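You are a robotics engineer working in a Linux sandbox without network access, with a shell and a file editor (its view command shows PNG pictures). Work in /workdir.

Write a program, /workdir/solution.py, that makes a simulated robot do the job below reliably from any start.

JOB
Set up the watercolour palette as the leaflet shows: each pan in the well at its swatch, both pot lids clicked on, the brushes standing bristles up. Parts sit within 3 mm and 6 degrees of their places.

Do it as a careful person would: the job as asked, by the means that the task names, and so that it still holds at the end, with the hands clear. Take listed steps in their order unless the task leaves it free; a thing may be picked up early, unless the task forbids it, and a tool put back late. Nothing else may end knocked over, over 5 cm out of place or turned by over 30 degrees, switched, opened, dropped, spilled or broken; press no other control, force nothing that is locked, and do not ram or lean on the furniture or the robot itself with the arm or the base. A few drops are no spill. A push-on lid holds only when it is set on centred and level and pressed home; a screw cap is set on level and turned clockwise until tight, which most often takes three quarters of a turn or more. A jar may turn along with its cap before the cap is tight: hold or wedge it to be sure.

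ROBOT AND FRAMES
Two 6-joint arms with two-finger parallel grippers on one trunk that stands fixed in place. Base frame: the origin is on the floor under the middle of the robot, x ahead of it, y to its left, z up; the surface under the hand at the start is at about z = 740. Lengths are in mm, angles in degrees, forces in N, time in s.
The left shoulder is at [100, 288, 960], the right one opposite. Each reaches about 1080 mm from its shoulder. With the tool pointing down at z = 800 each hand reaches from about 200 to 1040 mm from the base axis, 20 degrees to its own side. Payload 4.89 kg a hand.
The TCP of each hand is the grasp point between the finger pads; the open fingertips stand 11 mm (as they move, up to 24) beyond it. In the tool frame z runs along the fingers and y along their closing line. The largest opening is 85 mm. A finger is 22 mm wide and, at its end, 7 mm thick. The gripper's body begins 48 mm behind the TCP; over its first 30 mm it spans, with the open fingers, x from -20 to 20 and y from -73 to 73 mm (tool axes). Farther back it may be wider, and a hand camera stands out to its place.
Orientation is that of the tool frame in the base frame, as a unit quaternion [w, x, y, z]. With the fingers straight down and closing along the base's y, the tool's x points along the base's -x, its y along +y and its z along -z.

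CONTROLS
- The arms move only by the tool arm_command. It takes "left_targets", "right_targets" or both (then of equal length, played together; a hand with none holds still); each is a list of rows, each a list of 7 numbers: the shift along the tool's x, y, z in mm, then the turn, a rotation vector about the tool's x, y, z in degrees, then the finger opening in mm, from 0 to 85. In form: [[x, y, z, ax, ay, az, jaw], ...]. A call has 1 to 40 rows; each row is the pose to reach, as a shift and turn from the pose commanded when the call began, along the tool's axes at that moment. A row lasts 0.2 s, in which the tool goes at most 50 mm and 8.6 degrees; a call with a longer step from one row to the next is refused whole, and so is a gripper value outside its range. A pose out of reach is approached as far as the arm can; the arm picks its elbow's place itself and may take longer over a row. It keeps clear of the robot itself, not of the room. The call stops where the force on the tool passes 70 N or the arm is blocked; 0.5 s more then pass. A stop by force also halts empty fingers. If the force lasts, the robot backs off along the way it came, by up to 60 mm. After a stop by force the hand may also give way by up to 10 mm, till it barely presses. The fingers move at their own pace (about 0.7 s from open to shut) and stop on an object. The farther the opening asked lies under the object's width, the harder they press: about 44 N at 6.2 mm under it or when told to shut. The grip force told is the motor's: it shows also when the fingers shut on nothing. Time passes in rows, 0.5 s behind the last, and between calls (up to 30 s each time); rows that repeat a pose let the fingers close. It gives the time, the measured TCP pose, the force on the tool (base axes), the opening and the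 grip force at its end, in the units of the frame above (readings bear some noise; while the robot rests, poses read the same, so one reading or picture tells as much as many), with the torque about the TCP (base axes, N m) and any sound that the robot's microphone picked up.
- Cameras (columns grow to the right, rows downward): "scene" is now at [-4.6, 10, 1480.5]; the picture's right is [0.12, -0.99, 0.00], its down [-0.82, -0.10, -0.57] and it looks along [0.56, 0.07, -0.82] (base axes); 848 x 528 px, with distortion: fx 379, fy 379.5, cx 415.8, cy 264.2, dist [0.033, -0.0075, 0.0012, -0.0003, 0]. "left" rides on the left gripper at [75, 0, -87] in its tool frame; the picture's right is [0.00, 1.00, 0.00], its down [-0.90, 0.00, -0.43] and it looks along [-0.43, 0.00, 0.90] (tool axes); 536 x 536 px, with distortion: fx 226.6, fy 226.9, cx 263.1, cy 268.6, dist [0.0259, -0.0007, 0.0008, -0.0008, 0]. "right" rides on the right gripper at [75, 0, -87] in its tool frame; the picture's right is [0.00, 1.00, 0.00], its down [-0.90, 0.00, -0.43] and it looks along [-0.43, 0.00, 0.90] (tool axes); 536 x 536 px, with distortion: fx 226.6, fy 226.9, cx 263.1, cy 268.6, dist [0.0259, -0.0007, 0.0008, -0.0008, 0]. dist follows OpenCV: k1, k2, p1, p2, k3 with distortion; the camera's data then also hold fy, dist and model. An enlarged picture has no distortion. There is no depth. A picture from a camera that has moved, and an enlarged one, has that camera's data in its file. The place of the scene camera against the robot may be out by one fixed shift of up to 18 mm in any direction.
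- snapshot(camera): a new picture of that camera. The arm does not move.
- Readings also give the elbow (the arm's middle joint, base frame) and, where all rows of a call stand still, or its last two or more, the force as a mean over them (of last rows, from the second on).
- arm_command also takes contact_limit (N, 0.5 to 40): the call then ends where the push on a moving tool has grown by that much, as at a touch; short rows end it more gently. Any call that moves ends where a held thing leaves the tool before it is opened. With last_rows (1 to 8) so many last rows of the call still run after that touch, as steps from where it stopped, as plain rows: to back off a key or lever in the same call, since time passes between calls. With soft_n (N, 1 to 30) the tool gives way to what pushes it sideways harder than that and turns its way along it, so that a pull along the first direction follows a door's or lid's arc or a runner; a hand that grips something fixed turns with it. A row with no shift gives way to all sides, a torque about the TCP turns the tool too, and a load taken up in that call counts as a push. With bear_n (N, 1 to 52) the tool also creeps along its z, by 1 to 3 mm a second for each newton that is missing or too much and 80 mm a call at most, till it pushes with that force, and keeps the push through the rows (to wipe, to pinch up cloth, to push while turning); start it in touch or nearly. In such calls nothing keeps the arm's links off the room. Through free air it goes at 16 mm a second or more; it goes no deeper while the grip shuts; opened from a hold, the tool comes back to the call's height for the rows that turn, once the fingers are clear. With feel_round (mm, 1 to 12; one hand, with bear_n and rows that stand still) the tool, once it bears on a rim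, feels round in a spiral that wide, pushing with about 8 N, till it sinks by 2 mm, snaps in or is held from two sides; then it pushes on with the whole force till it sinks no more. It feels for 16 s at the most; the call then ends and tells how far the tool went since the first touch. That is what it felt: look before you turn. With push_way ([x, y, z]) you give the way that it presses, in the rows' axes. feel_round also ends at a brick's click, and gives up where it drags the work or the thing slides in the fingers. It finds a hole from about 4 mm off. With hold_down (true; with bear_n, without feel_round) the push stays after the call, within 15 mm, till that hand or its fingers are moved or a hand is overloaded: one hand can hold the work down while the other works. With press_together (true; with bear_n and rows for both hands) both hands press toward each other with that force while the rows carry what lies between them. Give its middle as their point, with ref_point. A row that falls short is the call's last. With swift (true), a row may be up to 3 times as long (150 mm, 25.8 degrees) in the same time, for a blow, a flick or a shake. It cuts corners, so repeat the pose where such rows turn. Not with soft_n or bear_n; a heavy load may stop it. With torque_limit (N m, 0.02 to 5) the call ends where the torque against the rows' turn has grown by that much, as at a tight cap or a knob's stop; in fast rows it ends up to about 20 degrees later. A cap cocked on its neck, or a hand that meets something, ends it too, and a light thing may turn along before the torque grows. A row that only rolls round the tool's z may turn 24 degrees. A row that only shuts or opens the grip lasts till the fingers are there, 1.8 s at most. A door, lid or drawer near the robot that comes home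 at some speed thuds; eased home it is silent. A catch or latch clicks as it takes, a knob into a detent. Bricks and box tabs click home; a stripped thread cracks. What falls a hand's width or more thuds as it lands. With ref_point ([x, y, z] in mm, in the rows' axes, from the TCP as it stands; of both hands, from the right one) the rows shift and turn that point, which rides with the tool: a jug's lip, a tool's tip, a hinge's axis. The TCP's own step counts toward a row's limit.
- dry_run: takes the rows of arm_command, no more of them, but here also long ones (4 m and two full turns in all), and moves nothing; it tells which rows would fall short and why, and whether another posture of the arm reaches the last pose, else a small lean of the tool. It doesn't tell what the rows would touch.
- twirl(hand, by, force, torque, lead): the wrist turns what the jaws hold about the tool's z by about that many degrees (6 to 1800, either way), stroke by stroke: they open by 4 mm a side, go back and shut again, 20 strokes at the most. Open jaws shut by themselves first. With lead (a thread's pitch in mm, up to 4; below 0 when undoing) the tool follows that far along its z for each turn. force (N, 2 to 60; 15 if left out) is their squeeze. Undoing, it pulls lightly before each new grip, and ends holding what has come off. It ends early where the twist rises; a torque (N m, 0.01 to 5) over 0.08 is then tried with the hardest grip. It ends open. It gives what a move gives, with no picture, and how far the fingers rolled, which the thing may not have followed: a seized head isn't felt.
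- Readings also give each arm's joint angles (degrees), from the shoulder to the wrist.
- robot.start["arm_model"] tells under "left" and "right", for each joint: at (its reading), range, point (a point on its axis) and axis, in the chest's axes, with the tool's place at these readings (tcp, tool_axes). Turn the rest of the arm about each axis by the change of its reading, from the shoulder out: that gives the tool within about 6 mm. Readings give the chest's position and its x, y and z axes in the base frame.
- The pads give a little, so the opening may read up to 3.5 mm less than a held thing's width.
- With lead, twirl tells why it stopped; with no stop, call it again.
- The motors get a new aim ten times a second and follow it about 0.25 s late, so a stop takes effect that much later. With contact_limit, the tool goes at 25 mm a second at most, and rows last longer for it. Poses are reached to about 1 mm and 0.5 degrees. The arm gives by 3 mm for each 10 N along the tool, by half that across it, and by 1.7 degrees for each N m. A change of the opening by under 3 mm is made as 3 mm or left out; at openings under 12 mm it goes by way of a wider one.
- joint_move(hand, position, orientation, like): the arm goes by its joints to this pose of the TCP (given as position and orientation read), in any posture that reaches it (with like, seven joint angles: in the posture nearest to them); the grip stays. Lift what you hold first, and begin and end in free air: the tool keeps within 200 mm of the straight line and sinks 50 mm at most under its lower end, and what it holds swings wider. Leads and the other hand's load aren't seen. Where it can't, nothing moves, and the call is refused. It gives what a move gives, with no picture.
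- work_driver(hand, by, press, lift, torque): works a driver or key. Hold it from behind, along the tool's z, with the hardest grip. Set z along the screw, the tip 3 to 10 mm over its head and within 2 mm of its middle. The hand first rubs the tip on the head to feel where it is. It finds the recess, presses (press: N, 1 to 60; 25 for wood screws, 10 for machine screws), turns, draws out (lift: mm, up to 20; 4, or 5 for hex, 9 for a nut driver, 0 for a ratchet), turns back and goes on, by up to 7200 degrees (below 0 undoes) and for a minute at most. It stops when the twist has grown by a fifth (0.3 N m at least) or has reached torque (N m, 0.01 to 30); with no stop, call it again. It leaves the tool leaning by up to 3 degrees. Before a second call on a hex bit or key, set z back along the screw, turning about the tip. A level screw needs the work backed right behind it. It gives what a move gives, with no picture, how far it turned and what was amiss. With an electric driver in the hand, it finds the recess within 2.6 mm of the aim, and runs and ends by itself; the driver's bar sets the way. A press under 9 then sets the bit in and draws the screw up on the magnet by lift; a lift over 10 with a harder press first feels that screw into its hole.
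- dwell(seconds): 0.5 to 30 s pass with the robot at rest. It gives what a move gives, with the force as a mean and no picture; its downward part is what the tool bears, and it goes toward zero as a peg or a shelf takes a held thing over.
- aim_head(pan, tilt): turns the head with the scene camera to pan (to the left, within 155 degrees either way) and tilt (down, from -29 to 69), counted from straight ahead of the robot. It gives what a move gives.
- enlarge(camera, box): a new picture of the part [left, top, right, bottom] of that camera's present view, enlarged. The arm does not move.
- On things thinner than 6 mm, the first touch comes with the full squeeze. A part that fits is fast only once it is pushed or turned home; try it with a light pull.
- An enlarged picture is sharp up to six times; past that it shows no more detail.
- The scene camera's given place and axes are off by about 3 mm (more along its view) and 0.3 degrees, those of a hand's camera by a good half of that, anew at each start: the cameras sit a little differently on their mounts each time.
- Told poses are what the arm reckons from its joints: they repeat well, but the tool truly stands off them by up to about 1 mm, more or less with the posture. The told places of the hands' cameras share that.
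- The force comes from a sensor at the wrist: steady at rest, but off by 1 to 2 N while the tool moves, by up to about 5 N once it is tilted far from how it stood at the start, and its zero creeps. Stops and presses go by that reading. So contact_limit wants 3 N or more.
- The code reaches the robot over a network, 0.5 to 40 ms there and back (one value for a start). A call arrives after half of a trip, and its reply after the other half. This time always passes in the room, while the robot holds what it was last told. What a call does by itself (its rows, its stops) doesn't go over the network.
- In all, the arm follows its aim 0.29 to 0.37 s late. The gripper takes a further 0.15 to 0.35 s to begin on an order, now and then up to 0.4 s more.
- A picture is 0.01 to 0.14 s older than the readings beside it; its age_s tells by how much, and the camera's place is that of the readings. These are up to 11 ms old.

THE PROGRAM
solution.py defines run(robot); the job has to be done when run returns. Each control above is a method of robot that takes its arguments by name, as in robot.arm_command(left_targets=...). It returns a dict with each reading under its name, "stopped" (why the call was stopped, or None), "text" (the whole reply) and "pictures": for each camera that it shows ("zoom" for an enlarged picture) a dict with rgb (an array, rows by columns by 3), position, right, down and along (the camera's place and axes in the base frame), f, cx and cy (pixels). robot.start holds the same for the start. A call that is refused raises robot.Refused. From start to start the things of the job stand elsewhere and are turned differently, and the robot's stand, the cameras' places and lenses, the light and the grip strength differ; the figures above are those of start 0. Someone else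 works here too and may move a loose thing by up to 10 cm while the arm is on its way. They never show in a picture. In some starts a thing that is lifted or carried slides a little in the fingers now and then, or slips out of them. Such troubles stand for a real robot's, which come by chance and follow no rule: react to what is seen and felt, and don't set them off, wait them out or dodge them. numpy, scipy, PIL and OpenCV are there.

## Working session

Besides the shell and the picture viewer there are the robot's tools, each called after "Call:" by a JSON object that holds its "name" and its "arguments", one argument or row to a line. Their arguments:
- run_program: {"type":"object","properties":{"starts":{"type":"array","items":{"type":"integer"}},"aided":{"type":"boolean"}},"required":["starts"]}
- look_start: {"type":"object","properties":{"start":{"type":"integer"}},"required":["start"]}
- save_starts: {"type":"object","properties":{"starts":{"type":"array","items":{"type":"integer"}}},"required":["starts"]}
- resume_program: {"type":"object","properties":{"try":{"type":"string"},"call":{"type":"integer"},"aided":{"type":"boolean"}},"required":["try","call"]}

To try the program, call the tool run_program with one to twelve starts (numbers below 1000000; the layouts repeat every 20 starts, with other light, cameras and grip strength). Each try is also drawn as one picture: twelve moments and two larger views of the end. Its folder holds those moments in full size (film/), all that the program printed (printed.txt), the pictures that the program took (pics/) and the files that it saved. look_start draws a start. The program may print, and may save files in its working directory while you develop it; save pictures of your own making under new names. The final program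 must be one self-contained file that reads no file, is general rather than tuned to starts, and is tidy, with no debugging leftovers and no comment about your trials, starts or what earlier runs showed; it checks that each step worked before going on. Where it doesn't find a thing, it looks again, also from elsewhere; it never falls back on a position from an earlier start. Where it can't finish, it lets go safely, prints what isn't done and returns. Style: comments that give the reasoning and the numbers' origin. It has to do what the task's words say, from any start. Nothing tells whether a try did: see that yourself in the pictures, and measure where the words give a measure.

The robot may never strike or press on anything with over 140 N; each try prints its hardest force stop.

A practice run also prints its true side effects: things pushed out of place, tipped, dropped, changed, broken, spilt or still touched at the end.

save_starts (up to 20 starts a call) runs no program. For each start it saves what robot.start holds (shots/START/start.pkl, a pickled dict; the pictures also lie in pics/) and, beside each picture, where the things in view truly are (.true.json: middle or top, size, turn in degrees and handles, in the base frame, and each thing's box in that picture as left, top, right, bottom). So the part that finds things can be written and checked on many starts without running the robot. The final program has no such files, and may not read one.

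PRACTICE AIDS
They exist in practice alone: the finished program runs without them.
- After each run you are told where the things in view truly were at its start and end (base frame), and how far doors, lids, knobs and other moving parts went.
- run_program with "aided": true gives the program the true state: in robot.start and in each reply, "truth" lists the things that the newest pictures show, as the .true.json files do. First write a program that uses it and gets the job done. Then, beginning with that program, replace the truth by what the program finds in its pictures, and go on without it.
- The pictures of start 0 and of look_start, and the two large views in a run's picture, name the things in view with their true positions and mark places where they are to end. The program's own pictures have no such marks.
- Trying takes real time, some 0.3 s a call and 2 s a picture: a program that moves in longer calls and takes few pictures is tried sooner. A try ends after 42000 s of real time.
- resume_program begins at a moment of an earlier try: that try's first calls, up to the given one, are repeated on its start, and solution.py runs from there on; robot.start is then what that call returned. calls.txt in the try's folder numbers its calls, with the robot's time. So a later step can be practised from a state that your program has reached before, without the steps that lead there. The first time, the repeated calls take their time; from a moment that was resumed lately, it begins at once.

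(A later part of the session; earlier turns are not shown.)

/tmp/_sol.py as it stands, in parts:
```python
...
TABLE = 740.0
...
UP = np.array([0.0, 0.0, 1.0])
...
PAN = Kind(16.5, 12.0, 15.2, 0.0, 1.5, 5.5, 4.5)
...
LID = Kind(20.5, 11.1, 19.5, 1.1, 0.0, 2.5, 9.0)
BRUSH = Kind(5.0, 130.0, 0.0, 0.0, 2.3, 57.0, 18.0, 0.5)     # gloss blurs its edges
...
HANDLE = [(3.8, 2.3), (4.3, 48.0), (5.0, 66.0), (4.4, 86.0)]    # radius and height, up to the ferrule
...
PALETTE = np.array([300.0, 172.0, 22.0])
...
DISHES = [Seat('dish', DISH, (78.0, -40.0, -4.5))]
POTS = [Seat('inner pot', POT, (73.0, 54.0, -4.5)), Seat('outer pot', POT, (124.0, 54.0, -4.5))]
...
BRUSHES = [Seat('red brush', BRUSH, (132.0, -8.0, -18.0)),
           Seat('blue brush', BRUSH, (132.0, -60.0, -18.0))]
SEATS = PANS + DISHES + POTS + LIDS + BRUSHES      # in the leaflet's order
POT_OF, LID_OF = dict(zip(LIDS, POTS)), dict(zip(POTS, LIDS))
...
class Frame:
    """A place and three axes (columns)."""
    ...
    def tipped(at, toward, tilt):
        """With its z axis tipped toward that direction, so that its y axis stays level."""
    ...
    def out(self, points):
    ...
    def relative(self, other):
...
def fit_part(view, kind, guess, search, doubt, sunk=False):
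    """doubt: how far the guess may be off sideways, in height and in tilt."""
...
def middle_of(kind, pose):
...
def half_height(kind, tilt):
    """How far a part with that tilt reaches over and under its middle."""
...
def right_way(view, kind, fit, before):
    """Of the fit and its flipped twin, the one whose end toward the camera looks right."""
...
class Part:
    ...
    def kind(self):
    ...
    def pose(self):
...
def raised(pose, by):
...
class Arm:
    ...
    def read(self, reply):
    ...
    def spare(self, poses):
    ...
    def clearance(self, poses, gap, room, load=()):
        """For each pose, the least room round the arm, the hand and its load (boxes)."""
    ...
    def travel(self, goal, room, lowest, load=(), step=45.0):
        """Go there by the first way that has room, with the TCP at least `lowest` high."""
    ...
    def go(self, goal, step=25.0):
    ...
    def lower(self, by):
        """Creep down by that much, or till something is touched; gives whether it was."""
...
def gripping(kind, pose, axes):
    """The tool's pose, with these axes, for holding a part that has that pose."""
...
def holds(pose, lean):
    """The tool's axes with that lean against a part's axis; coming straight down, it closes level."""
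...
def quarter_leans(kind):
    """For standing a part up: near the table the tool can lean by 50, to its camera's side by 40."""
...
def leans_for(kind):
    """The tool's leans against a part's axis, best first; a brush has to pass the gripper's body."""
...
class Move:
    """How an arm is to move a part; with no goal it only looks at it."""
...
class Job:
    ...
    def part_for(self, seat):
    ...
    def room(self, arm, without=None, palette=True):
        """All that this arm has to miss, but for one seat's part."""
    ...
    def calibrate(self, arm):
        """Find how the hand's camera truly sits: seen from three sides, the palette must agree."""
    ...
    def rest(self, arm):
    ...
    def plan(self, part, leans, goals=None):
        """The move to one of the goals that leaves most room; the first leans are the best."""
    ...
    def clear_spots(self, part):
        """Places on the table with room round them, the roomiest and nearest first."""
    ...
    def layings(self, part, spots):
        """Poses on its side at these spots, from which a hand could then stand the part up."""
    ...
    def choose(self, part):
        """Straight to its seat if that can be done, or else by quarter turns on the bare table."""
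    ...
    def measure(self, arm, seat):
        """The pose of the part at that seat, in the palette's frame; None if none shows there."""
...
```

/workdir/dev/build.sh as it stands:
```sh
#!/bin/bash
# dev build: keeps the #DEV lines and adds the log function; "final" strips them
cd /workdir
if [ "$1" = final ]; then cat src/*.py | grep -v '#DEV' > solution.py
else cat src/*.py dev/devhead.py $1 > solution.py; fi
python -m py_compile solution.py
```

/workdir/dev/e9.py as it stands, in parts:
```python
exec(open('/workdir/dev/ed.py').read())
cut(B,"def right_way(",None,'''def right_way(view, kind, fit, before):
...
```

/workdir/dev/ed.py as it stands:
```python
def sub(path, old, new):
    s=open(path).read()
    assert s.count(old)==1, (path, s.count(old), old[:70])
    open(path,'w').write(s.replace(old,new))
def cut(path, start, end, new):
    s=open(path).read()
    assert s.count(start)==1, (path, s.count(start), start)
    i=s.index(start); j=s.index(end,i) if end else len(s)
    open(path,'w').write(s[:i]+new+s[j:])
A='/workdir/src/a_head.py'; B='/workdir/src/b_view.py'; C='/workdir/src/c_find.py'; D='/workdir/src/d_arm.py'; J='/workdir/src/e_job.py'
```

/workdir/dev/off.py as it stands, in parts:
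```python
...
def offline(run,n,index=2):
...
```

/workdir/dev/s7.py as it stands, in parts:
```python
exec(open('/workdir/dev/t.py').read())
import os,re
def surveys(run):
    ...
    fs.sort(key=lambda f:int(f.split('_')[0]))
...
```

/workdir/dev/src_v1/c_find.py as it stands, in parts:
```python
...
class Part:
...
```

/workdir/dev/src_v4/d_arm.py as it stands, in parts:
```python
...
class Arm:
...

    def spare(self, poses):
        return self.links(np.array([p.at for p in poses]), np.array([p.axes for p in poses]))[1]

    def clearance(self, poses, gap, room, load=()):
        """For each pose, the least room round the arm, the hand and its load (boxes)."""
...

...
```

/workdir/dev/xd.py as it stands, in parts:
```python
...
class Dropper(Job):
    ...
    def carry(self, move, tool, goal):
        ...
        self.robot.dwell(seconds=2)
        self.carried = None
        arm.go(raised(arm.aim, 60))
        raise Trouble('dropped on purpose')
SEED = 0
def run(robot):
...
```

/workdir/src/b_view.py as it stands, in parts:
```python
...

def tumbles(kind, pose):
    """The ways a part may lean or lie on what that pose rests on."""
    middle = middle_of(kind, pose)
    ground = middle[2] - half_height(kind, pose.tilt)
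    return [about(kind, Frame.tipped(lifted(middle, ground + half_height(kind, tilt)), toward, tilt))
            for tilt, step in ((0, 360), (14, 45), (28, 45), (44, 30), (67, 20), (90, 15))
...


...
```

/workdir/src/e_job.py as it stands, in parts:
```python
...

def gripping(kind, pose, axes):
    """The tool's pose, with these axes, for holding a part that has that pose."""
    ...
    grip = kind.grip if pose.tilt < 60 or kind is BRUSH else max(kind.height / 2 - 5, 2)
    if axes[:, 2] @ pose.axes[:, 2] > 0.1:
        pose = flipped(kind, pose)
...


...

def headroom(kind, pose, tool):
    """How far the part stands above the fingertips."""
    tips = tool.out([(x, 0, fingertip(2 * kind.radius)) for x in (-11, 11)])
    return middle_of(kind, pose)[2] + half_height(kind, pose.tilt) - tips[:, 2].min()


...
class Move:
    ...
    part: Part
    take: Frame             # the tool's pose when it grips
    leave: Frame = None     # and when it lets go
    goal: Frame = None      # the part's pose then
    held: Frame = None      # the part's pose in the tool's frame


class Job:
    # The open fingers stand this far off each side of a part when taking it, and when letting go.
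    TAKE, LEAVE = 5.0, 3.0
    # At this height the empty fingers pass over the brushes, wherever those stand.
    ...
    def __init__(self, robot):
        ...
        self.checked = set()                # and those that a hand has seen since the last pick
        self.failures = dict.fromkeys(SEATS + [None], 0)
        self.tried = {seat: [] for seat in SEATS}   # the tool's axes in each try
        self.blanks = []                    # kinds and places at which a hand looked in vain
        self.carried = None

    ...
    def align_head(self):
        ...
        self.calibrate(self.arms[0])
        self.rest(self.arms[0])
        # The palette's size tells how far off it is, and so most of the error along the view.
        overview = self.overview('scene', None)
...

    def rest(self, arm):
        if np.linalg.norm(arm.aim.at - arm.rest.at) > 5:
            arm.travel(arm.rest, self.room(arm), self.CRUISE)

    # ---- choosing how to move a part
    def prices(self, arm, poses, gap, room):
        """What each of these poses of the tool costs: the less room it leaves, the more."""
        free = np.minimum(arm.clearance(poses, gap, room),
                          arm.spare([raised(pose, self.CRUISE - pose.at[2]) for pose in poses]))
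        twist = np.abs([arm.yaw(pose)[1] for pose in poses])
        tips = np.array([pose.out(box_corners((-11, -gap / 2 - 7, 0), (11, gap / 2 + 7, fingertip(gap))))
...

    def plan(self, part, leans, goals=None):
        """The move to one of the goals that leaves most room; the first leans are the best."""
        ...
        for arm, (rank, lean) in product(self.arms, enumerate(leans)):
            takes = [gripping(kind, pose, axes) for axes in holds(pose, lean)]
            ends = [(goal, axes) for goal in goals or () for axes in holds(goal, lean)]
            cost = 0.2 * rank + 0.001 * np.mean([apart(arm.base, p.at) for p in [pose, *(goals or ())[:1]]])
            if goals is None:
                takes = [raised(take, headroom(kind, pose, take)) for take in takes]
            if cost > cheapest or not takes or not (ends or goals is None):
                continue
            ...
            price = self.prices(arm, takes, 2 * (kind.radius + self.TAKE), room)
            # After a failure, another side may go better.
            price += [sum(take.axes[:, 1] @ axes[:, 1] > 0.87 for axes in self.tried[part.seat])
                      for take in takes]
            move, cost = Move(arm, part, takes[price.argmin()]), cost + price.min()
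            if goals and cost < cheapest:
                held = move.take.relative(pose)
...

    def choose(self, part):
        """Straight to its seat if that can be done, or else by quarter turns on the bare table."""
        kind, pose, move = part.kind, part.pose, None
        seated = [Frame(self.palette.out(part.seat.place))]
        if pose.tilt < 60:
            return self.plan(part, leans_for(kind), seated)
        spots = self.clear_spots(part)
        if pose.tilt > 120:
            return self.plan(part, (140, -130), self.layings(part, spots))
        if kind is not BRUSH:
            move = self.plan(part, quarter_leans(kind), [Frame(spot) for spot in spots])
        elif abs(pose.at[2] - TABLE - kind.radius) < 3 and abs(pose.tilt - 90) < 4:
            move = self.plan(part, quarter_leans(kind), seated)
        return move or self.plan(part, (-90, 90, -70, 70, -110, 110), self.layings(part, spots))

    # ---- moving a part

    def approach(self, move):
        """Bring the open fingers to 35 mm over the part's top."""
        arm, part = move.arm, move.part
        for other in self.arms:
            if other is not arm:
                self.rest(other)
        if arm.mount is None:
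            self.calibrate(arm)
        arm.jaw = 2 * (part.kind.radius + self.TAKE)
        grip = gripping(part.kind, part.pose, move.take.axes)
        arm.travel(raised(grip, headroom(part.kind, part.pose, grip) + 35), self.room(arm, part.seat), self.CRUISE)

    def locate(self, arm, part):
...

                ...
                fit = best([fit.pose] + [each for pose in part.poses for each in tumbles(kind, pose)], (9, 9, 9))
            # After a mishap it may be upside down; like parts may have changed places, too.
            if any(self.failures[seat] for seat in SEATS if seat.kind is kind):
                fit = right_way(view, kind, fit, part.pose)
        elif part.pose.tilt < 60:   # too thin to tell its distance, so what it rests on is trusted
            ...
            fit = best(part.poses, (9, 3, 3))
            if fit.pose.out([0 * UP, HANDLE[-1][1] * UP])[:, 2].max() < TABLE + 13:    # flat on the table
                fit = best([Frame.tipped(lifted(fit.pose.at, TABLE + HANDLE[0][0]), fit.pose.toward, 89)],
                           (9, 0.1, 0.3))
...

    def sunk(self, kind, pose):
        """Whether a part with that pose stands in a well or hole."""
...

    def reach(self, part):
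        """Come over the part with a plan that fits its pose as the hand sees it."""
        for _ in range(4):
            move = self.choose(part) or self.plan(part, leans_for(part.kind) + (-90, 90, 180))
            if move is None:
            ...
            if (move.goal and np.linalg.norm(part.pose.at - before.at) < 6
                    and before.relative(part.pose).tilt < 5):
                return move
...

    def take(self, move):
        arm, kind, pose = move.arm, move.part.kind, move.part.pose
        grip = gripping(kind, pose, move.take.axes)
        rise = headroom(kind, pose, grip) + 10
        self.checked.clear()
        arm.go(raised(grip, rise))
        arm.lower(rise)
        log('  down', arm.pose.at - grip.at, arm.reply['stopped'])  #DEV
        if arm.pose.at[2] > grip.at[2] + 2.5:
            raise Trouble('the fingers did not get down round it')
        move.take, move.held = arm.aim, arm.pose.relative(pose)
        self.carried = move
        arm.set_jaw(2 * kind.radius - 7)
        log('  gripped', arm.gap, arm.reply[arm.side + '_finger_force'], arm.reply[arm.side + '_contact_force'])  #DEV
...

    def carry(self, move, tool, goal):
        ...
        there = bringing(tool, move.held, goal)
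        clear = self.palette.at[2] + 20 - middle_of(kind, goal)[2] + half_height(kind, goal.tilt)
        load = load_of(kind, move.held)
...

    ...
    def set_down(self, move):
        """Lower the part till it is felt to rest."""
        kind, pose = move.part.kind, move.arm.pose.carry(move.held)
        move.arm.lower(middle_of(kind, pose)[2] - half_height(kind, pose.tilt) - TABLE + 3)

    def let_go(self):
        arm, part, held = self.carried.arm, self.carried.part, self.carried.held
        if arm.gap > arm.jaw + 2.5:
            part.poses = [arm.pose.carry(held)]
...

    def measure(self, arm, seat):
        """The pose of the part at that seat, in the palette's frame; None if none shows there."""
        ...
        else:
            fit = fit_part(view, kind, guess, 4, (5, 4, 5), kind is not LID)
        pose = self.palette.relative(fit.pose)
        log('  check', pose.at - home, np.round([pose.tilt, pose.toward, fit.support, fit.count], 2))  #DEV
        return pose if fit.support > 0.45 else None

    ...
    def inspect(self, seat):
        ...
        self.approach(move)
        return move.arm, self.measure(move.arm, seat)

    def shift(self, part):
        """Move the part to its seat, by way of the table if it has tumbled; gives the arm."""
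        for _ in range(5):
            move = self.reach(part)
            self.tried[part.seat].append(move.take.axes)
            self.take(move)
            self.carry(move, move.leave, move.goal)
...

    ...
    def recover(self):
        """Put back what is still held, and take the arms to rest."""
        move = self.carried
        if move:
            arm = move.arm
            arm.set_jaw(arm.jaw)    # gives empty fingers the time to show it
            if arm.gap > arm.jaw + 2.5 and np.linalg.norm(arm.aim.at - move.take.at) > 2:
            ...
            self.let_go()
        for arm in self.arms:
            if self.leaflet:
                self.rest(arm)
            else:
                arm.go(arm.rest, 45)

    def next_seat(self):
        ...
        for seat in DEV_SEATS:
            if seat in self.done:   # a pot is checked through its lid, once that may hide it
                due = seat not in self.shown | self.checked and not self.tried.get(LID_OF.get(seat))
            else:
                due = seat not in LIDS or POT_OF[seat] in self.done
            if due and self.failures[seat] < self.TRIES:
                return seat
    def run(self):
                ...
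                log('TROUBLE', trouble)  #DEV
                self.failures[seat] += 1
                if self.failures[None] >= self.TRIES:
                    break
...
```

```bash
cd /workdir && cat > /tmp/p3.py <<'EOF'
exec(open('/workdir/dev/ed.py').read())
cut(J,"def gripping(kind, pose, axes):","    if axes[:, 2] @ pose.axes[:, 2] > 0.1:",'''def gripping(kind, pose, axes, slide=0.0):
    """The tool's pose, with these axes, for holding a part; `slide` moves it along the part's axis."""
    grip = kind.grip + slide
    # A part that is to be turned over is held deeper, unless that is within a well.
    if kind is not BRUSH and pose.tilt > 60 and not -6 < lowest(kind, pose) - TABLE - PALETTE[2] < -2:
        grip = max(kind.height / 2 - 5, 2)
''')
sub(J,"    return middle_of(kind, pose)[2] + half_height(kind, pose.tilt) - tips[:, 2].min()",
      "    return lowest(kind, pose) + 2 * half_height(kind, pose.tilt) - tips[:, 2].min()")
sub(B,'''def tumbles(kind, pose):
    """The ways a part may lean or lie on what that pose rests on."""
    middle = middle_of(kind, pose)
    ground = middle[2] - half_height(kind, pose.tilt)
''','''def lowest(kind, pose):
    return middle_of(kind, pose)[2] - half_height(kind, pose.tilt)


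def tumbles(kind, pose):
    """The ways a part may lean or lie on what that pose rests on."""
    middle, ground = middle_of(kind, pose), lowest(kind, pose)
''')
sub(J,"        clear = self.palette.at[2] + 20 - middle_of(kind, goal)[2] + half_height(kind, goal.tilt)",
      "        clear = self.palette.at[2] + 20 - lowest(kind, goal)")
sub(J,"""        kind, pose = move.part.kind, move.arm.pose.carry(move.held)
        move.arm.lower(middle_of(kind, pose)[2] - half_height(kind, pose.tilt) - TABLE + 3)""",
"""        move.arm.lower(lowest(move.part.kind, move.arm.pose.carry(move.held)) - TABLE + 3)""")
s=open(D).read().replace('lowest','floor'); open(D,'w').write(s)
sub(J,'''    take: Frame             # the tool's pose when it grips
''','''    slide: float            # how far along the part's axis the hold lies from the usual one
    take: Frame             # the tool's pose when it grips
''')
sub(J,'''    held: Frame = None      # the part's pose in the tool's frame
''','''    held: Frame = None      # the part's pose in the tool's frame

    def grip(self):
        """The tool's pose for the part as it was last seen."""
        return gripping(self.part.kind, self.part.pose, self.take.axes, self.slide)
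''')
sub(J,'''        self.failures = dict.fromkeys(SEATS + [None], 0)
        self.tried = {seat: [] for seat in SEATS}   # the tool's axes in each try
''','''        self.failures = {seat: [] for seat in SEATS + [None]}   # the move under way at each
''')
sub(J,"        self.carried = None\n\n    # ---- looking","        self.move, self.carrying = None, False\n\n    # ---- looking")
sub(J,'''        free = np.minimum(arm.clearance(poses, gap, room),
                          arm.spare([raised(pose, self.CRUISE - pose.at[2]) for pose in poses]))
''','''        high = [raised(pose, self.CRUISE - pose.at[2]) for pose in poses]
        free = np.minimum(arm.clearance(poses, gap, room), arm.clearance(high, gap, room))
''')
cut(D,"    def spare(self, poses):","    def clearance(","")
sub(J,"    def plan(self, part, leans, goals=None):","    def plan(self, part, leans, goals=None, slide=0.0):")
sub(J,"takes = [gripping(kind, pose, axes) for axes in holds(pose, lean)]","takes = [gripping(kind, pose, axes, slide) for axes in holds(pose, lean)]")
sub(J,'''            if goals is None:
                takes = [raised(take, headroom(kind, pose, take)) for take in takes]
''','''            if goals is None:   # a look at a standing lid may be followed by a press
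                takes = [raised(take, headroom(kind, pose, take) + 30 * (pose.tilt > 60)) for take in takes]
''')
sub(J,'''            # After a failure, another side may go better.
            price += [sum(take.axes[:, 1] @ axes[:, 1] > 0.87 for axes in self.tried[part.seat])
                      for take in takes]
            move, cost = Move(arm, part, takes[price.argmin()]), cost + price.min()
''','''            # After a failure, another side or the other arm may do better.
            for failed in self.failures[part.seat]:
                if failed and failed.arm is arm:
                    price += [0.3 + (take.axes[:, 1] @ failed.take.axes[:, 1] > 0.87) for take in takes]
            move, cost = Move(arm, part, slide, takes[price.argmin()]), cost + price.min()
''')
sub(J,'''        return move or self.plan(part, (-90, 90, -70, 70, -110, 110), self.layings(part, spots))
''','''        if move is None:    # lay it handier first; a brush that lies against something is taken by an end
            goals = self.layings(part, spots)
            for slide in (0, -25, 25, -48, 42) if kind is BRUSH else (0,):
                move = move or self.plan(part, (-90, 90, -70, 70, -110, 110), goals, slide)
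        return move
''')
sub(J,'''        arm, part = move.arm, move.part
        for other in self.arms:
            if other is not arm:
                self.rest(other)
        if arm.mount is None:
            self.calibrate(arm)
        arm.jaw = 2 * (part.kind.radius + self.TAKE)
        grip = gripping(part.kind, part.pose, move.take.axes)
''','''        self.move, arm, part, grip = move, move.arm, move.part, move.grip()
        if arm.mount is None:
            self.calibrate(arm)
        arm.jaw = 2 * (part.kind.radius + self.TAKE)
''')
sub(J,'''        for _ in range(4):
            move = self.choose(part) or''','''        for _ in range(5):
            self.rest()
            move = self.choose(part) or''')
sub(J,"before.relative(part.pose).tilt < 5):","before.relative(part.pose).tilt < 4):")
sub(J,'''    def rest(self, arm):
        if np.linalg.norm(arm.aim.at - arm.rest.at) > 5:
            arm.travel(arm.rest, self.room(arm), self.CRUISE)
''','''    def rest(self):
        """Take both arms out of the head's view and out of each other's way."""
        for arm in self.arms:
            if np.linalg.norm(arm.aim.at - arm.rest.at) < 5:
                continue
            if self.leaflet:
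                arm.travel(arm.rest, self.room(arm), self.CRUISE)
            else:   # nothing has been looked at yet, but the hands start high over the table
                arm.go(arm.rest, 45)
''')
sub(J,"        self.rest(self.arms[0])\n","        self.rest()\n")
sub(J,'''        grip = gripping(kind, pose, move.take.axes)
        rise = headroom(kind, pose, grip) + 10
        self.checked.clear()
        arm.go(raised(grip, rise))
        arm.lower(rise)
''','''        grip = move.grip()
        rise = headroom(kind, pose, grip) + 10
        self.checked.clear()
        arm.go(raised(grip, rise))
        # How high a leaning brush lies is known but roughly, so the fingers feel on for the ground.
        deeper = 8 * (kind is BRUSH and pose.tilt > 60 and not lies_flat(pose))
        if arm.lower(rise + deeper) and deeper:
            arm.go(raised(arm.aim, 1.5))
''')
sub(J,"        if arm.pose.at[2] > grip.at[2] + 2.5:","        if arm.pose.at[2] > grip.at[2] + 2.5 + deeper / 2:")
sub(J,'''        elif abs(pose.at[2] - TABLE - kind.radius) < 3 and abs(pose.tilt - 90) < 4:
''','''        elif lies_flat(pose):
''')
sub(J,'''def headroom(kind, pose, tool):''','''def lies_flat(brush, within=3.0):
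    """Whether both ends of the handle of a brush with that pose lie on the table."""
    return brush.out([0 * UP, HANDLE[-1][1] * UP])[:, 2].max() < TABLE + BRUSH.radius + within


def headroom(kind, pose, tool):''')
sub(J,"            if fit.pose.out([0 * UP, HANDLE[-1][1] * UP])[:, 2].max() < TABLE + 13:    # flat on the table\n",
      "            if lies_flat(fit.pose, 5):\n")
sub(J,"        self.carried = move\n","        self.carrying = True\n")
sub(J,"        arm, part, held = self.carried.arm, self.carried.part, self.carried.held\n","        arm, part, held = self.move.arm, self.move.part, self.move.held\n")
sub(J,"        self.carried = None\n        arm.go(raised(arm.aim, min(","        self.carrying = False\n        arm.go(raised(arm.aim, min(")
sub(J,"            self.tried[part.seat].append(move.take.axes)\n","")
sub(J,'''        move = self.carried
        if move:
            arm = move.arm
''','''        if self.carrying:
            move, arm = self.move, self.move.arm
''')
sub(J,'''        for arm in self.arms:
            if self.leaflet:
                self.rest(arm)
            else:
                arm.go(arm.rest, 45)
''','''        self.move = None
        self.rest()
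''')
sub(J,'''            if seat in self.done:   # a pot is checked through its lid, once that may hide it
                due = seat not in self.shown | self.checked and not self.tried.get(LID_OF.get(seat))
''','''            if seat in self.done:   # a pot is checked through its lid, once that may hide it
                covered = seat in POTS and (LID_OF[seat] in self.done or self.failures[LID_OF[seat]])
                due = seat not in self.shown | self.checked and not covered
''')
sub(J,"if due and self.failures[seat] < self.TRIES:","if due and len(self.failures[seat]) < self.TRIES:")
sub(J,'''                self.failures[seat] += 1
                if self.failures[None] >= self.TRIES:''','''                self.failures[seat].append(self.move)
                if len(self.failures[None]) >= self.TRIES:''')
# upside down in its own seat
sub(J,'''            # After a mishap it may be upside down; like parts may have changed places, too.
            if any(self.failures[seat] for seat in SEATS if seat.kind is kind):
''','''            if self.upset(kind):
''')
sub(J,'''    def sunk(self, kind, pose):''','''    def upset(self, kind):
        """Whether a mishap may have turned such a part over; like parts may have changed places."""
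        return any(self.failures[seat] for seat in SEATS if seat.kind is kind)

    def sunk(self, kind, pose):''')
sub(J,"    def measure(self, arm, seat):","    def measure(self, arm, seat, fallen=False):")
sub(J,'''            fit = fit_part(view, kind, guess, 4, (5, 4, 5), kind is not LID)
''','''            fit = fit_part(view, kind, guess, 4, (5, 4, 5), kind is not LID)
            if fallen and (other := right_way(view, kind, fit, guess)).pose.tilt > 90:
                fit = other
''')
sub(J,"        return move.arm, self.measure(move.arm, seat)","        return move.arm, self.measure(move.arm, seat, seat not in self.done)")
EOF
python /tmp/p3.py && sed -i 's/self.carried = None/self.carrying = False/' dev/xd.py && grep -n 'carried\|tried\|\.spare' src/*.py; cat dev/o3.py | head -40
```

```text
exec(open('/workdir/dev/sh.py').read())
S=shots('/workdir/runs/028_start1')
def cues(v,kind,pose):
    eye=pose.into(v.frame.at); top=eye[2]>kind.height/2
    z=kind.height if top else 0; rise=abs(eye[2]-z)/np.hypot(*eye[:2])
    inner=kind.inner if kind is not LID else 18.2
    radii=[3,6,9,inner-5,inner-3,inner-1.5,inner-0.5,(inner+kind.radius)/2]
    P=pose.out([circle((0,0),r,z,32)[0] for r in radii]); T=tone(v.colours(P))
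    b=T[...,0]; face=b[:6]
    A=np.c_[np.ones(192),pose.into(P[:6]).reshape(-1,3)[:,:2]]
    res=face.ravel()-A@np.linalg.lstsq(A,face.ravel(),rcond=None)[0]
    return ('open' if top!=(kind is LID) else 'shut'),round(rise,2),'spread',np.std(res).round(3),'rim-in',np.percentile(b[7]-b[6],[25,50]).round(2),'rim-mid',np.median(T[7]-T[2],0).round(2)
for name in ['red pan','white pan','dish','inner pot','inner lid']:
  for t,s,p,v in S:
    if s.name!=name: continue
    if name=='red pan' and t=='inverted': pass
    f=fit_part(v,s.kind,p,12,(9,2,2)); g=fit_part(v,s.kind,flipped(s.kind,f.pose),2,(9,2,2))
    print(name,t,round(f.pose.tilt),'sup %.2f %.2f'%(f.support,g.support),*cues(v,s.kind,f.pose))
```

```bash
cd /workdir && for d in runs/*_start*; do [ -f $d/log.txt ] && grep -q 'head shift' $d/log.txt && [ -d $d/pics ] && echo -n "$d "; done; echo; cat > dev/o12.py <<'EOF'
exec(open('/workdir/dev/off.py').read())
import sys
for run in sys.argv[1:]:
    n=int(run.split('start')[1])
    job,ov=offline(run,n)
    out=[]; log=lambda *a:None
    t0=time.time()
    for seat in SEATS:
        part=job.part_for(seat)
        if part is None: out.append(seat.name+' UNSEEN'); continue
        got=[]; log=lambda *a:got.append(a)
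        m=job.choose(part)
        if m is None: out.append(seat.name+' NONE')
        else:
            g=got[-1]; 
            if g[7]>1.6: out.append('%s %s lean %s cost %.1f'%(seat.name,g[1],g[3],g[7]))
            arm=m.arm; arm.follow=lambda p:None; arm.jaw=2*seat.kind.radius+10; arm.aim=arm.rest
            grip=m.grip()
            try:
                arm.travel(raised(grip,headroom(seat.kind,part.pose,grip)+35),job.room(arm,seat),job.CRUISE)
                arm.aim=grip; m.held=grip.relative(part.pose); arm.jaw=2*seat.kind.radius-7
                job.carry(m,m.leave,m.goal)
                arm.aim=raised(m.leave,40); arm.travel(arm.rest,job.room(arm,seat),job.CRUISE)
            except Trouble as e: out.append(seat.name+' '+str(e))
            arm.aim=arm.rest
        job.parts.remove(part); job.done[seat]=Frame(np.array(seat.place))
    print(run,round(time.time()-t0),out,flush=True)
EOF
python dev/o12.py runs/029_start16 runs/029_start2 runs/023_start17
```

```text
runs/008_start0 runs/010_start2 runs/011_start2 runs/012_start2 runs/013_start11 runs/013_start2 runs/014_start0 runs/014_start1 runs/014_start2 runs/014_start3 runs/014_start4 runs/014_start5 runs/015_start1 runs/015_start3 runs/015_start6 runs/015_start7 runs/015_start8 runs/015_start9 runs/020_start4 runs/020_start9 runs/021_start10 runs/021_start11 runs/021_start12 runs/021_start13 runs/021_start14 runs/021_start15 runs/022_start1 runs/023_start11 runs/023_start12 runs/023_start16 runs/023_start17 runs/023_start18 runs/023_start19 runs/025_start1 runs/026_start1 runs/027_start1 runs/028_start1 runs/029_start16 runs/029_start2 runs/029_start5 runs/029_start7 
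runs/029_start16 9 ['green pan left lean -33 cost 2.5', 'black pan left lean -17 cost 2.1', 'inner lid right lean 0 cost 1.8', 'outer lid right lean 0 cost 1.8']
runs/029_start2 10 ['copper pan left lean -9 cost 1.7', 'red pan left lean -17 cost 2.1', 'green pan left lean -25 cost 2.2', 'black pan left lean -9 cost 1.8', 'inner lid right lean 0 cost 1.9', 'outer lid right lean 0 cost 2.0']
runs/023_start17 9 ['red pan left lean -17 cost 1.9', 'black pan left lean -17 cost 2.1', 'inner lid right lean 0 cost 1.8', 'outer lid right lean 0 cost 1.9']
```

```bash
cd /workdir && python dev/o12.py runs/014_start0 runs/022_start1 runs/015_start3 runs/020_start4 runs/029_start5 runs/015_start6 runs/029_start7 runs/015_start8 runs/020_start9 2>&1 | cut -c1-300 & cd /workdir; python dev/o12.py runs/021_start1{0,3,4,5} runs/023_start1{1,2,8,9} 2>&1 | cut -c1-300; wait; cat > /tmp/q.py <<'EOF'
exec(open('/workdir/dev/off.py').read())
job,ov=offline('/workdir/runs/029_start16',16)
job.parts=[p for p in job.parts if p.kind is not PAN]
job.choose(job.part_for(DISHES[0]))
EOF
python /tmp/q.py
```

```text
runs/021_start10 9 ['white pan left lean -25 cost 1.8', 'teal pan left lean -17 cost 2.0', 'black pan left lean 17 cost 2.2', 'inner lid right lean 0 cost 1.8', 'outer lid right lean 0 cost 1.8']
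runs/021_start13 10 ['red pan left lean -17 cost 2.2', 'green pan left lean -9 cost 1.6', 'black pan left lean -17 cost 2.2', 'inner lid right lean -9 cost 2.5', 'outer lid left lean -9 cost 2.2']
runs/021_start14 10 ['white pan left lean -25 cost 1.9', 'red pan left lean -9 cost 1.9', 'black pan left lean -9 cost 2.6', 'inner lid right lean 0 cost 2.0', 'outer lid right lean 0 cost 1.9']
runs/021_start15 8 ['white pan left lean -25 cost 1.8', 'inner lid left lean 0 cost 1.8', 'outer lid right lean 0 cost 1.9']
runs/023_start11 10 ['red pan left lean -17 cost 1.8', 'outer pot right lean -17 cost 2.0', 'inner lid left lean -9 cost 2.1', 'outer lid left lean 0 cost 1.9']
runs/023_start12 8 ['black pan left lean -17 cost 2.2', 'inner lid right lean 0 cost 1.9', 'outer lid left lean 0 cost 2.0']
runs/023_start18 9 ['black pan left lean -17 cost 2.0', 'inner lid right lean 0 cost 1.8', 'outer lid left lean -9 cost 2.1']
runs/023_start19 9 ['red pan left lean -33 cost 2.5', 'black pan left lean -17 cost 1.9', 'inner lid left lean 0 cost 1.9', 'outer lid right lean 0 cost 2.0']
runs/014_start0 6 ['red pan left lean -17 cost 1.8', 'black pan left lean -25 cost 2.2', 'inner lid left lean 0 cost 1.8', 'outer lid right lean 0 cost 1.9']
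runs/022_start1 7 ['red pan left lean -9 cost 1.9', 'green pan left lean -25 cost 2.4', 'black pan left lean 9 cost 1.8', 'inner lid right lean -9 cost 2.4', 'outer lid right lean 0 cost 1.9']
runs/015_start3 9 ['red pan left lean -25 cost 2.5', 'green pan left lean -33 cost 2.9', 'black pan left lean 9 cost 1.7', 'inner lid right lean 0 cost 1.9', 'outer lid right lean 0 cost 1.9']
runs/020_start4 9 ['white pan left lean -17 cost 1.7', 'red pan left lean -33 cost 2.5', 'black pan left lean -25 cost 2.3', 'inner lid right lean 0 cost 1.8', 'outer lid right lean 0 cost 1.8']
runs/029_start5 8 ['black pan left lean -25 cost 2.4', 'inner lid left lean 0 cost 1.9', 'outer lid right lean 0 cost 1.8']
runs/015_start6 10 ['red pan left lean -33 cost 2.9', 'green pan left lean -25 cost 2.5', 'black pan left lean 17 cost 2.3', 'inner lid right lean -9 cost 2.2', 'outer lid right lean 0 cost 1.9']
runs/029_start7 9 ['white pan left lean -17 cost 1.6', 'green pan left lean -25 cost 2.4', 'black pan left lean -17 cost 1.9', 'inner lid right lean 0 cost 1.9', 'outer lid right lean 0 cost 2.0']
runs/015_start8 10 ['red pan left lean -25 cost 2.4', 'green pan left lean -25 cost 2.2', 'black pan left lean 17 cost 2.1', 'inner lid right lean 0 cost 1.9', 'outer lid right lean 0 cost 1.8']
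runs/020_start9 12 ['white pan left lean -33 cost 2.4', 'red pan left lean -9 cost 1.6', 'green pan left lean -25 cost 2.3', 'black pan left lean -25 cost 2.4', 'inner lid right lean 0 cost 1.9', 'outer lid right lean 0 cost 1.9']
plan left lean 9 yaw [0. 0.] cost 0.88 from [296.24 287.48 740.  ] 0 0 to [489.27  47.84 757.5 ]
```

```bash
cd /workdir && cat > /tmp/p4.py <<'EOF'
exec(open('/workdir/dev/ed.py').read())
cut(J,"    def choose(self, part):","    # ---- moving a part",'''    def choose(self, part):
        """The part's next move: to its seat if that can be done, or else to the bare table."""
        kind, pose = part.kind, part.pose
        upright = pose.tilt < 60
        leans = leans_for(kind) if upright else quarter_leans(kind)
        if upright or (kind is BRUSH and lies_flat(pose)):
            if move := self.plan(part, leans, [Frame(self.palette.out(part.seat.place))]):
                return move
        spots = self.clear_spots(part)
        if kind is not BRUSH and pose.tilt < 120:
            if move := self.plan(part, leans, [Frame(spot) for spot in spots]):
                return move
        if upright:
            return None
        # What is upside down takes two quarter turns; what lies badly is first laid handier.
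        goals = self.layings(part, spots)
        if pose.tilt > 120:
            return self.plan(part, (140, -130), goals)
        for slide in (0, -25, 25, -48, 42) if kind is BRUSH else (0,):
            if move := self.plan(part, (-90, 90, -70, 70, -110, 110), goals, slide):
                return move
        return None

''')
EOF
python /tmp/p4.py && sed -i 's/^SEED = 0/SEED = 1/' dev/xd.py && dev/build.sh dev/xd.py && cat > /tmp/q.py <<'EOF'
exec(open('/workdir/dev/off.py').read())
job,ov=offline('/workdir/runs/029_start2',2)
job.parts=[p for p in job.parts if p.seat is BRUSHES[1]]
job.done={s:Frame(np.array(s.place)) for s in SEATS if s.kind is not BRUSH}
for pose in (Frame.tipped((557,-26,744),174,89),Frame.tipped((470,-17,744),-6,89)):
    p=Part(BRUSHES[0],[pose]); job.parts.append(p); t0=time.time(); m=job.choose(p); print(m and m.slide,time.time()-t0); job.parts.pop()
EOF
python /tmp/q.py
```

```text
plan left lean 90 yaw [ -6. -30.] cost 2.3 from [557. -26. 744.] 89 174 to [552.29  22.5  745.  ]
-48 7.061921119689941
plan left lean -45 yaw [ -6. -24.] cost 1.09 from [470. -17. 744.] 89 -6 to [663.79  -9.94 744.  ]
0.0 0.08553910255432129
```

Call:
{"name": "run_program", "arguments": {
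  "starts": [16,3,10,13,19,6]
}}

```text
start 16: the program ran to its end; ended at 1209 s after 820 calls; force stops 0; side effects: none; picture: runs/030_start16/film.png
truly, at the start (base frame, mm): wooden palette middle [536.0, 122.0, 751.0], turned -96.0 degrees; deep white pan middle [502.0, 350.0, 746.0], turned 77.0 degrees; deep silver pan middle [402.0, 146.0, 746.0], turned -86.0 degrees; deep gold pan middle [336.0, 403.0, 746.0], turned 21.0 degrees; deep copper pan middle [568.0, 315.0, 746.0], turned 86.0 degrees; deep bronze pan middle [399.0, -17.0, 746.0], turned -91.0 degrees; deep red pan middle [429.0, 416.0, 746.0], turned -52.0 degrees; deep pink pan middle [344.0, 189.0, 746.0], turned 125.0 degrees; deep purple pan middle [566.0, 369.0, 746.0], turned -172.0 degrees; deep blue pan middle [312.0, 65.0, 746.0], turned -111.0 degrees; deep teal pan middle [396.0, 299.0, 746.0], turned 90.0 degrees; deep green pan middle [412.0, 539.0, 746.0], turned -159.0 degrees; deep black pan middle [660.0, 442.0, 746.0], turned -174.0 degrees; steel water pot middle [610.0, -83.0, 757.0], turned -76.0 degrees; steel water pot middle [528.0, -86.0, 757.0], turned -112.0 degrees; mixing dish middle [295.0, 289.0, 748.0], turned -55.0 degrees
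truly, at the end (base frame, mm): wooden palette middle [536.0, 122.0, 751.0], turned -96.0 degrees; deep white pan middle [606.0, 238.0, 763.0], turned 65.0 degrees; deep silver pan middle [602.0, 190.0, 763.0], turned -135.0 degrees; deep gold pan middle [597.0, 143.0, 763.0], turned -27.0 degrees; deep copper pan middle [592.0, 95.0, 763.0], turned 61.0 degrees; deep bronze pan middle [552.0, 243.0, 763.0], turned -92.0 degrees; deep red pan middle [548.0, 195.0, 763.0], turned -136.0 degrees; deep pink pan middle [543.0, 148.0, 763.0], turned 126.0 degrees; deep purple pan middle [538.0, 100.0, 763.0], turned -137.0 degrees; deep blue pan middle [499.0, 248.0, 763.0], turned -87.0 degrees; deep teal pan middle [494.0, 201.0, 763.0], turned 138.0 degrees; deep green pan middle [489.0, 153.0, 763.0], turned -144.0 degrees; deep black pan middle [484.0, 106.0, 763.0], turned -177.0 degrees; steel water pot middle [582.0, 45.0, 774.0], turned -74.0 degrees; steel water pot middle [578.0, -6.0, 774.0], turned -76.0 degrees; mixing dish middle [489.0, 48.0, 765.0], turned -69.0 degrees
copper pan: dropped on purpose
pink pan: dropped on purpose
green pan: dropped on purpose
black pan: dropped on purpose
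dish: dropped on purpose
inner pot: dropped on purpose
inner lid: dropped on purpose
red brush: dropped on purpose
red brush: the fingers did not close on it
red brush: the fingers did not close on it
blue brush: dropped on purpose
The palette is set up.

start 3: the program ran to its end; ended at 1649 s after 977 calls; force stops 0; side effects: none; picture: runs/030_start3/film.png
truly, at the start (base frame, mm): wooden palette middle [690.0, 123.0, 751.0], turned -90.0 degrees; deep white pan middle [657.0, 393.0, 746.0], turned -57.0 degrees; deep silver pan middle [497.0, 217.0, 746.0], turned 81.0 degrees; deep gold pan middle [457.0, 290.0, 746.0], turned 157.0 degrees; deep copper pan middle [795.0, 308.0, 746.0], turned -85.0 degrees; deep bronze pan middle [471.0, -41.0, 746.0], turned 74.0 degrees; deep red pan middle [784.0, 471.0, 746.0], turned 69.0 degrees; deep pink pan middle [545.0, 159.0, 746.0], turned -179.0 degrees; deep purple pan middle [716.0, 358.0, 746.0], turned -81.0 degrees; deep blue pan middle [536.0, 76.0, 746.0], turned 62.0 degrees; deep teal pan middle [554.0, 335.0, 746.0], turned 15.0 degrees; deep green pan middle [631.0, 519.0, 746.0], turned -121.0 degrees; deep black pan middle [773.0, 394.0, 746.0], turned 64.0 degrees; steel water pot middle [838.0, -106.0, 757.0], turned -120.0 degrees; steel water pot middle [542.0, 6.0, 757.0], turned -45.0 degrees; mixing dish middle [576.0, -203.0, 748.0], turned 86.0 degrees
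truly, at the end (base frame, mm): wooden palette middle [690.0, 123.0, 751.0], turned -90.0 degrees; deep white pan middle [749.0, 245.0, 763.0], turned -93.0 degrees; deep silver pan middle [749.0, 197.0, 763.0], turned 102.0 degrees; deep gold pan middle [748.0, 148.0, 763.0], turned 84.0 degrees; deep copper pan middle [748.0, 101.0, 763.0], turned -156.0 degrees; deep bronze pan middle [694.0, 245.0, 763.0], turned 98.0 degrees; deep red pan middle [765.0, 427.0, 757.0], turned 110.0 degrees; deep pink pan middle [694.0, 148.0, 763.0], turned 180.0 degrees; deep purple pan middle [694.0, 101.0, 763.0], turned -113.0 degrees; deep blue pan middle [640.0, 245.0, 763.0], turned 158.0 degrees; deep teal pan middle [640.0, 197.0, 763.0], turned -57.0 degrees; deep green pan middle [641.0, 149.0, 763.0], turned -146.0 degrees; deep black pan middle [640.0, 101.0, 763.0], turned 76.0 degrees; steel water pot middle [799.0, 51.0, 758.0], turned 157.0 degrees; steel water pot middle [744.0, 49.0, 774.0], turned -93.0 degrees; mixing dish middle [650.0, 45.0, 765.0], turned 178.0 degrees
silver pan: dropped on purpose
red pan: dropped on purpose
red pan: no hand has room for it
red pan: no hand has room for it
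red pan: no hand has room for it
red pan: no hand has room for it
red pan: no hand has room for it
purple pan: dropped on purpose
blue pan: dropped on purpose
dish: dropped on purpose
inner pot: dropped on purpose
outer pot: no hand has room for it
outer pot: it is not where it was seen
outer pot: it is not where it was seen
outer pot: no hand has room for it
outer pot: it is not where it was seen
outer pot: it is not where it was seen
inner lid: dropped on purpose
red brush: dropped on purpose
blue brush: dropped on purpose
blue brush: it does not go into its place
blue brush: it does not show in the fingers
Not done: red pan, outer pot, outer lid.

start 10: the program ran to its end; ended at 1935 s after 1144 calls; force stops 0; side effects: none; picture: runs/030_start10/film.png
truly, at the start (base frame, mm): wooden palette middle [590.0, 123.0, 751.0], turned -90.0 degrees; deep white pan middle [430.0, 499.0, 746.0], turned 103.0 degrees; deep silver pan middle [431.0, 171.0, 746.0], turned 115.0 degrees; deep gold pan middle [420.0, 323.0, 746.0], turned -61.0 degrees; deep copper pan middle [695.0, 347.0, 746.0], turned -156.0 degrees; deep bronze pan middle [412.0, 19.0, 746.0], turned -13.0 degrees; deep red pan middle [521.0, 380.0, 746.0], turned -75.0 degrees; deep pink pan middle [415.0, 246.0, 746.0], turned -13.0 degrees; deep purple pan middle [518.0, 310.0, 746.0], turned -90.0 degrees; deep blue pan middle [412.0, 80.0, 746.0], turned 23.0 degrees; deep teal pan middle [487.0, 451.0, 746.0], turned -103.0 degrees; deep green pan middle [415.0, 387.0, 746.0], turned 141.0 degrees; deep black pan middle [755.0, 441.0, 746.0], turned 95.0 degrees; steel water pot middle [603.0, -133.0, 757.0], turned -73.0 degrees; steel water pot middle [536.0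, -93.0, 757.0], turned -66.0 degrees; mixing dish middle [380.0, -48.0, 748.0], turned 120.0 degrees
truly, at the end (base frame, mm): wooden palette middle [590.0, 123.0, 751.0], turned -90.0 degrees; deep white pan middle [649.0, 245.0, 763.0], turned 30.0 degrees; deep silver pan middle [649.0, 197.0, 763.0], turned 58.0 degrees; deep gold pan middle [648.0, 149.0, 763.0], turned -36.0 degrees; deep copper pan middle [648.0, 101.0, 763.0], turned 60.0 degrees; deep bronze pan middle [594.0, 245.0, 763.0], turned 34.0 degrees; deep red pan middle [594.0, 197.0, 763.0], turned 7.0 degrees; deep pink pan middle [594.0, 149.0, 763.0], turned -49.0 degrees; deep purple pan middle [594.0, 101.0, 763.0], turned -66.0 degrees; deep blue pan middle [541.0, 245.0, 763.0], turned 34.0 degrees; deep teal pan middle [540.0, 197.0, 763.0], turned -103.0 degrees; deep green pan middle [540.0, 148.0, 763.0], turned -175.0 degrees; deep black pan middle [540.0, 101.0, 763.0], turned 66.0 degrees; steel water pot middle [430.0, 246.0, 758.0], turned 90.0 degrees; steel water pot middle [644.0, 49.0, 774.0], turned -103.0 degrees; mixing dish middle [550.0, 45.0, 765.0], turned 140.0 degrees
copper pan: dropped on purpose
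red pan: dropped on purpose
green pan: dropped on purpose
black pan: dropped on purpose
dish: dropped on purpose
inner pot: dropped on purpose
outer pot: it does not stay upright
outer pot: it does not stay upright
outer pot: it does not stay upright
outer pot: it does not stay upright
outer pot: it does not stay upright
outer pot: it does not stay upright
inner lid: dropped on purpose
red brush: dropped on purpose
blue brush: dropped on purpose
Not done: outer pot, outer lid.

start 13: the program ran to its end; ended at 981 s after 710 calls; force stops 0; side effects: none; picture: runs/030_start13/film.png
truly, at the start (base frame, mm): wooden palette middle [740.0, 173.0, 751.0], turned -90.0 degrees; deep white pan middle [659.0, 494.0, 746.0], turned -57.0 degrees; deep silver pan middle [588.0, 243.0, 746.0], turned -135.0 degrees; deep gold pan middle [578.0, 393.0, 746.0], turned 42.0 degrees; deep copper pan middle [813.0, 391.0, 746.0], turned -87.0 degrees; deep bronze pan middle [600.0, 15.0, 746.0], turned -77.0 degrees; deep red pan middle [798.0, 489.0, 746.0], turned -149.0 degrees; deep pink pan middle [550.0, 307.0, 746.0], turned -28.0 degrees; deep purple pan middle [717.0, 388.0, 746.0], turned -19.0 degrees; deep blue pan middle [575.0, 178.0, 746.0], turned 110.0 degrees; deep teal pan middle [655.0, 383.0, 746.0], turned -118.0 degrees; deep green pan middle [557.0, 483.0, 746.0], turned 56.0 degrees; deep black pan middle [888.0, 494.0, 746.0], turned 68.0 degrees; steel water pot middle [842.0, -59.0, 757.0], turned 10.0 degrees; steel water pot middle [736.0, -16.0, 757.0], turned 3.0 degrees; mixing dish middle [508.0, -54.0, 748.0], turned 178.0 degrees
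truly, at the end (base frame, mm): wooden palette middle [740.0, 173.0, 751.0], turned -90.0 degrees; deep white pan middle [798.0, 295.0, 763.0], turned -105.0 degrees; deep silver pan middle [799.0, 247.0, 763.0], turned -87.0 degrees; deep gold pan middle [798.0, 198.0, 763.0], turned 101.0 degrees; deep copper pan middle [798.0, 151.0, 763.0], turned -27.0 degrees; deep bronze pan middle [744.0, 295.0, 763.0], turned -14.0 degrees; deep red pan middle [744.0, 247.0, 763.0], turned 116.0 degrees; deep pink pan middle [744.0, 199.0, 763.0], turned -76.0 degrees; deep purple pan middle [744.0, 151.0, 763.0], turned -42.0 degrees; deep blue pan middle [690.0, 295.0, 763.0], turned -51.0 degrees; deep teal pan middle [691.0, 247.0, 763.0], turned -83.0 degrees; deep green pan middle [690.0, 199.0, 763.0], turned -19.0 degrees; deep black pan middle [690.0, 150.0, 763.0], turned -43.0 degrees; steel water pot middle [794.0, 49.0, 774.0], turned 70.0 degrees; steel water pot middle [794.0, 100.0, 774.0], turned 75.0 degrees; mixing dish middle [700.0, 95.0, 765.0], turned -139.0 degrees
bronze pan: dropped on purpose
purple pan: it is not where it was seen
blue pan: dropped on purpose
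green pan: dropped on purpose
black pan: dropped on purpose
dish: dropped on purpose
inner pot: dropped on purpose
inner lid: dropped on purpose
red brush: dropped on purpose
blue brush: dropped on purpose
The palette is set up.

start 19: the program ran to its end; ended at 1077 s after 747 calls; force stops 0; side effects: none; picture: runs/030_start19/film.png
truly, at the start (base frame, mm): wooden palette middle [658.0, 158.0, 751.0], turned -86.0 degrees; deep white pan middle [557.0, 462.0, 746.0], turned -70.0 degrees; deep silver pan middle [425.0, 152.0, 746.0], turned 19.0 degrees; deep gold pan middle [508.0, 268.0, 746.0], turned 18.0 degrees; deep copper pan middle [706.0, 390.0, 746.0], turned 165.0 degrees; deep bronze pan middle [517.0, 99.0, 746.0], turned 109.0 degrees; deep red pan middle [563.0, 562.0, 746.0], turned -51.0 degrees; deep pink pan middle [451.0, 281.0, 746.0], turned -83.0 degrees; deep purple pan middle [633.0, 423.0, 746.0], turned -111.0 degrees; deep blue pan middle [485.0, 192.0, 746.0], turned 155.0 degrees; deep teal pan middle [479.0, 337.0, 746.0], turned -83.0 degrees; deep green pan middle [432.0, 504.0, 746.0], turned 116.0 degrees; deep black pan middle [687.0, 488.0, 746.0], turned 11.0 degrees; steel water pot middle [676.0, -45.0, 757.0], turned -79.0 degrees; steel water pot middle [616.0, -33.0, 757.0], turned -94.0 degrees; mixing dish middle [567.0, -181.0, 748.0], turned -86.0 degrees
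truly, at the end (base frame, mm): wooden palette middle [658.0, 158.0, 751.0], turned -86.0 degrees; deep white pan middle [706.0, 285.0, 763.0], turned -94.0 degrees; deep silver pan middle [710.0, 236.0, 763.0], turned -30.0 degrees; deep gold pan middle [714.0, 189.0, 763.0], turned -53.0 degrees; deep copper pan middle [717.0, 141.0, 763.0], turned 81.0 degrees; deep bronze pan middle [653.0, 280.0, 763.0], turned 133.0 degrees; deep red pan middle [656.0, 232.0, 763.0], turned -8.0 degrees; deep pink pan middle [660.0, 185.0, 763.0], turned -155.0 degrees; deep purple pan middle [664.0, 137.0, 763.0], turned -171.0 degrees; deep blue pan middle [599.0, 276.0, 763.0], turned 13.0 degrees; deep teal pan middle [602.0, 228.0, 763.0], turned 33.0 degrees; deep green pan middle [605.0, 180.0, 763.0], turned 32.0 degrees; deep black pan middle [610.0, 132.0, 763.0], turned -84.0 degrees; steel water pot middle [718.0, 89.0, 774.0], turned -95.0 degrees; steel water pot middle [722.0, 38.0, 774.0], turned -94.0 degrees; mixing dish middle [624.0, 77.0, 765.0], turned -164.0 degrees
red pan: dropped on purpose
blue pan: dropped on purpose
teal pan: dropped on purpose
green pan: dropped on purpose
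dish: dropped on purpose
inner pot: dropped on purpose
inner lid: dropped on purpose
red brush: dropped on purpose
red brush: the right arm was stopped: stopped in row 16 (right hand): the arm was blocked (forearm on something outside); the commanded pose is now the measured one
blue brush: dropped on purpose
The palette is set up.

start 6: the program ran to its end; ended at 1227 s after 823 calls; force stops 0; side effects: none; picture: runs/030_start6/film.png
truly, at the start (base frame, mm): wooden palette middle [708.0, 99.0, 751.0], turned -89.0 degrees; deep white pan middle [671.0, 393.0, 746.0], turned -115.0 degrees; deep silver pan middle [521.0, 205.0, 746.0], turned -161.0 degrees; deep gold pan middle [538.0, 375.0, 746.0], turned -108.0 degrees; deep copper pan middle [836.0, 243.0, 746.0], turned -94.0 degrees; deep bronze pan middle [518.0, -20.0, 746.0], turned 42.0 degrees; deep red pan middle [750.0, 513.0, 746.0], turned -64.0 degrees; deep pink pan middle [543.0, 264.0, 746.0], turned 160.0 degrees; deep purple pan middle [776.0, 297.0, 746.0], turned -55.0 degrees; deep blue pan middle [518.0, 122.0, 746.0], turned -21.0 degrees; deep teal pan middle [648.0, 298.0, 746.0], turned 118.0 degrees; deep green pan middle [629.0, 484.0, 746.0], turned -131.0 degrees; deep black pan middle [854.0, 441.0, 746.0], turned -42.0 degrees; steel water pot middle [849.0, -63.0, 757.0], turned -69.0 degrees; steel water pot middle [772.0, -93.0, 757.0], turned -97.0 degrees; mixing dish middle [816.0, -230.0, 748.0], turned 76.0 degrees
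truly, at the end (base frame, mm): wooden palette middle [708.0, 99.0, 751.0], turned -89.0 degrees; deep white pan middle [764.0, 222.0, 763.0], turned -163.0 degrees; deep silver pan middle [765.0, 173.0, 763.0], turned -114.0 degrees; deep gold pan middle [766.0, 126.0, 763.0], turned -168.0 degrees; deep copper pan middle [766.0, 77.0, 763.0], turned -166.0 degrees; deep bronze pan middle [710.0, 221.0, 763.0], turned 134.0 degrees; deep red pan middle [711.0, 173.0, 763.0], turned -31.0 degrees; deep pink pan middle [712.0, 125.0, 763.0], turned 111.0 degrees; deep purple pan middle [712.0, 77.0, 763.0], turned -150.0 degrees; deep blue pan middle [656.0, 219.0, 763.0], turned -11.0 degrees; deep teal pan middle [657.0, 172.0, 763.0], turned -66.0 degrees; deep green pan middle [657.0, 124.0, 763.0], turned -142.0 degrees; deep black pan middle [658.0, 76.0, 763.0], turned -55.0 degrees; steel water pot middle [764.0, 27.0, 774.0], turned -63.0 degrees; steel water pot middle [765.0, -24.0, 774.0], turned -97.0 degrees; mixing dish middle [669.0, 20.0, 765.0], turned 149.0 degrees
gold pan: dropped on purpose
bronze pan: dropped on purpose
red pan: the left arm was stopped: stopped in row 6 (left hand): the held thing left the tool; the commanded pose is now the measured one
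teal pan: dropped on purpose
black pan: dropped on purpose
dish: dropped on purpose
inner pot: dropped on purpose
inner lid: dropped on purpose
red brush: dropped on purpose
blue brush: dropped on purpose
The palette is set up.
```

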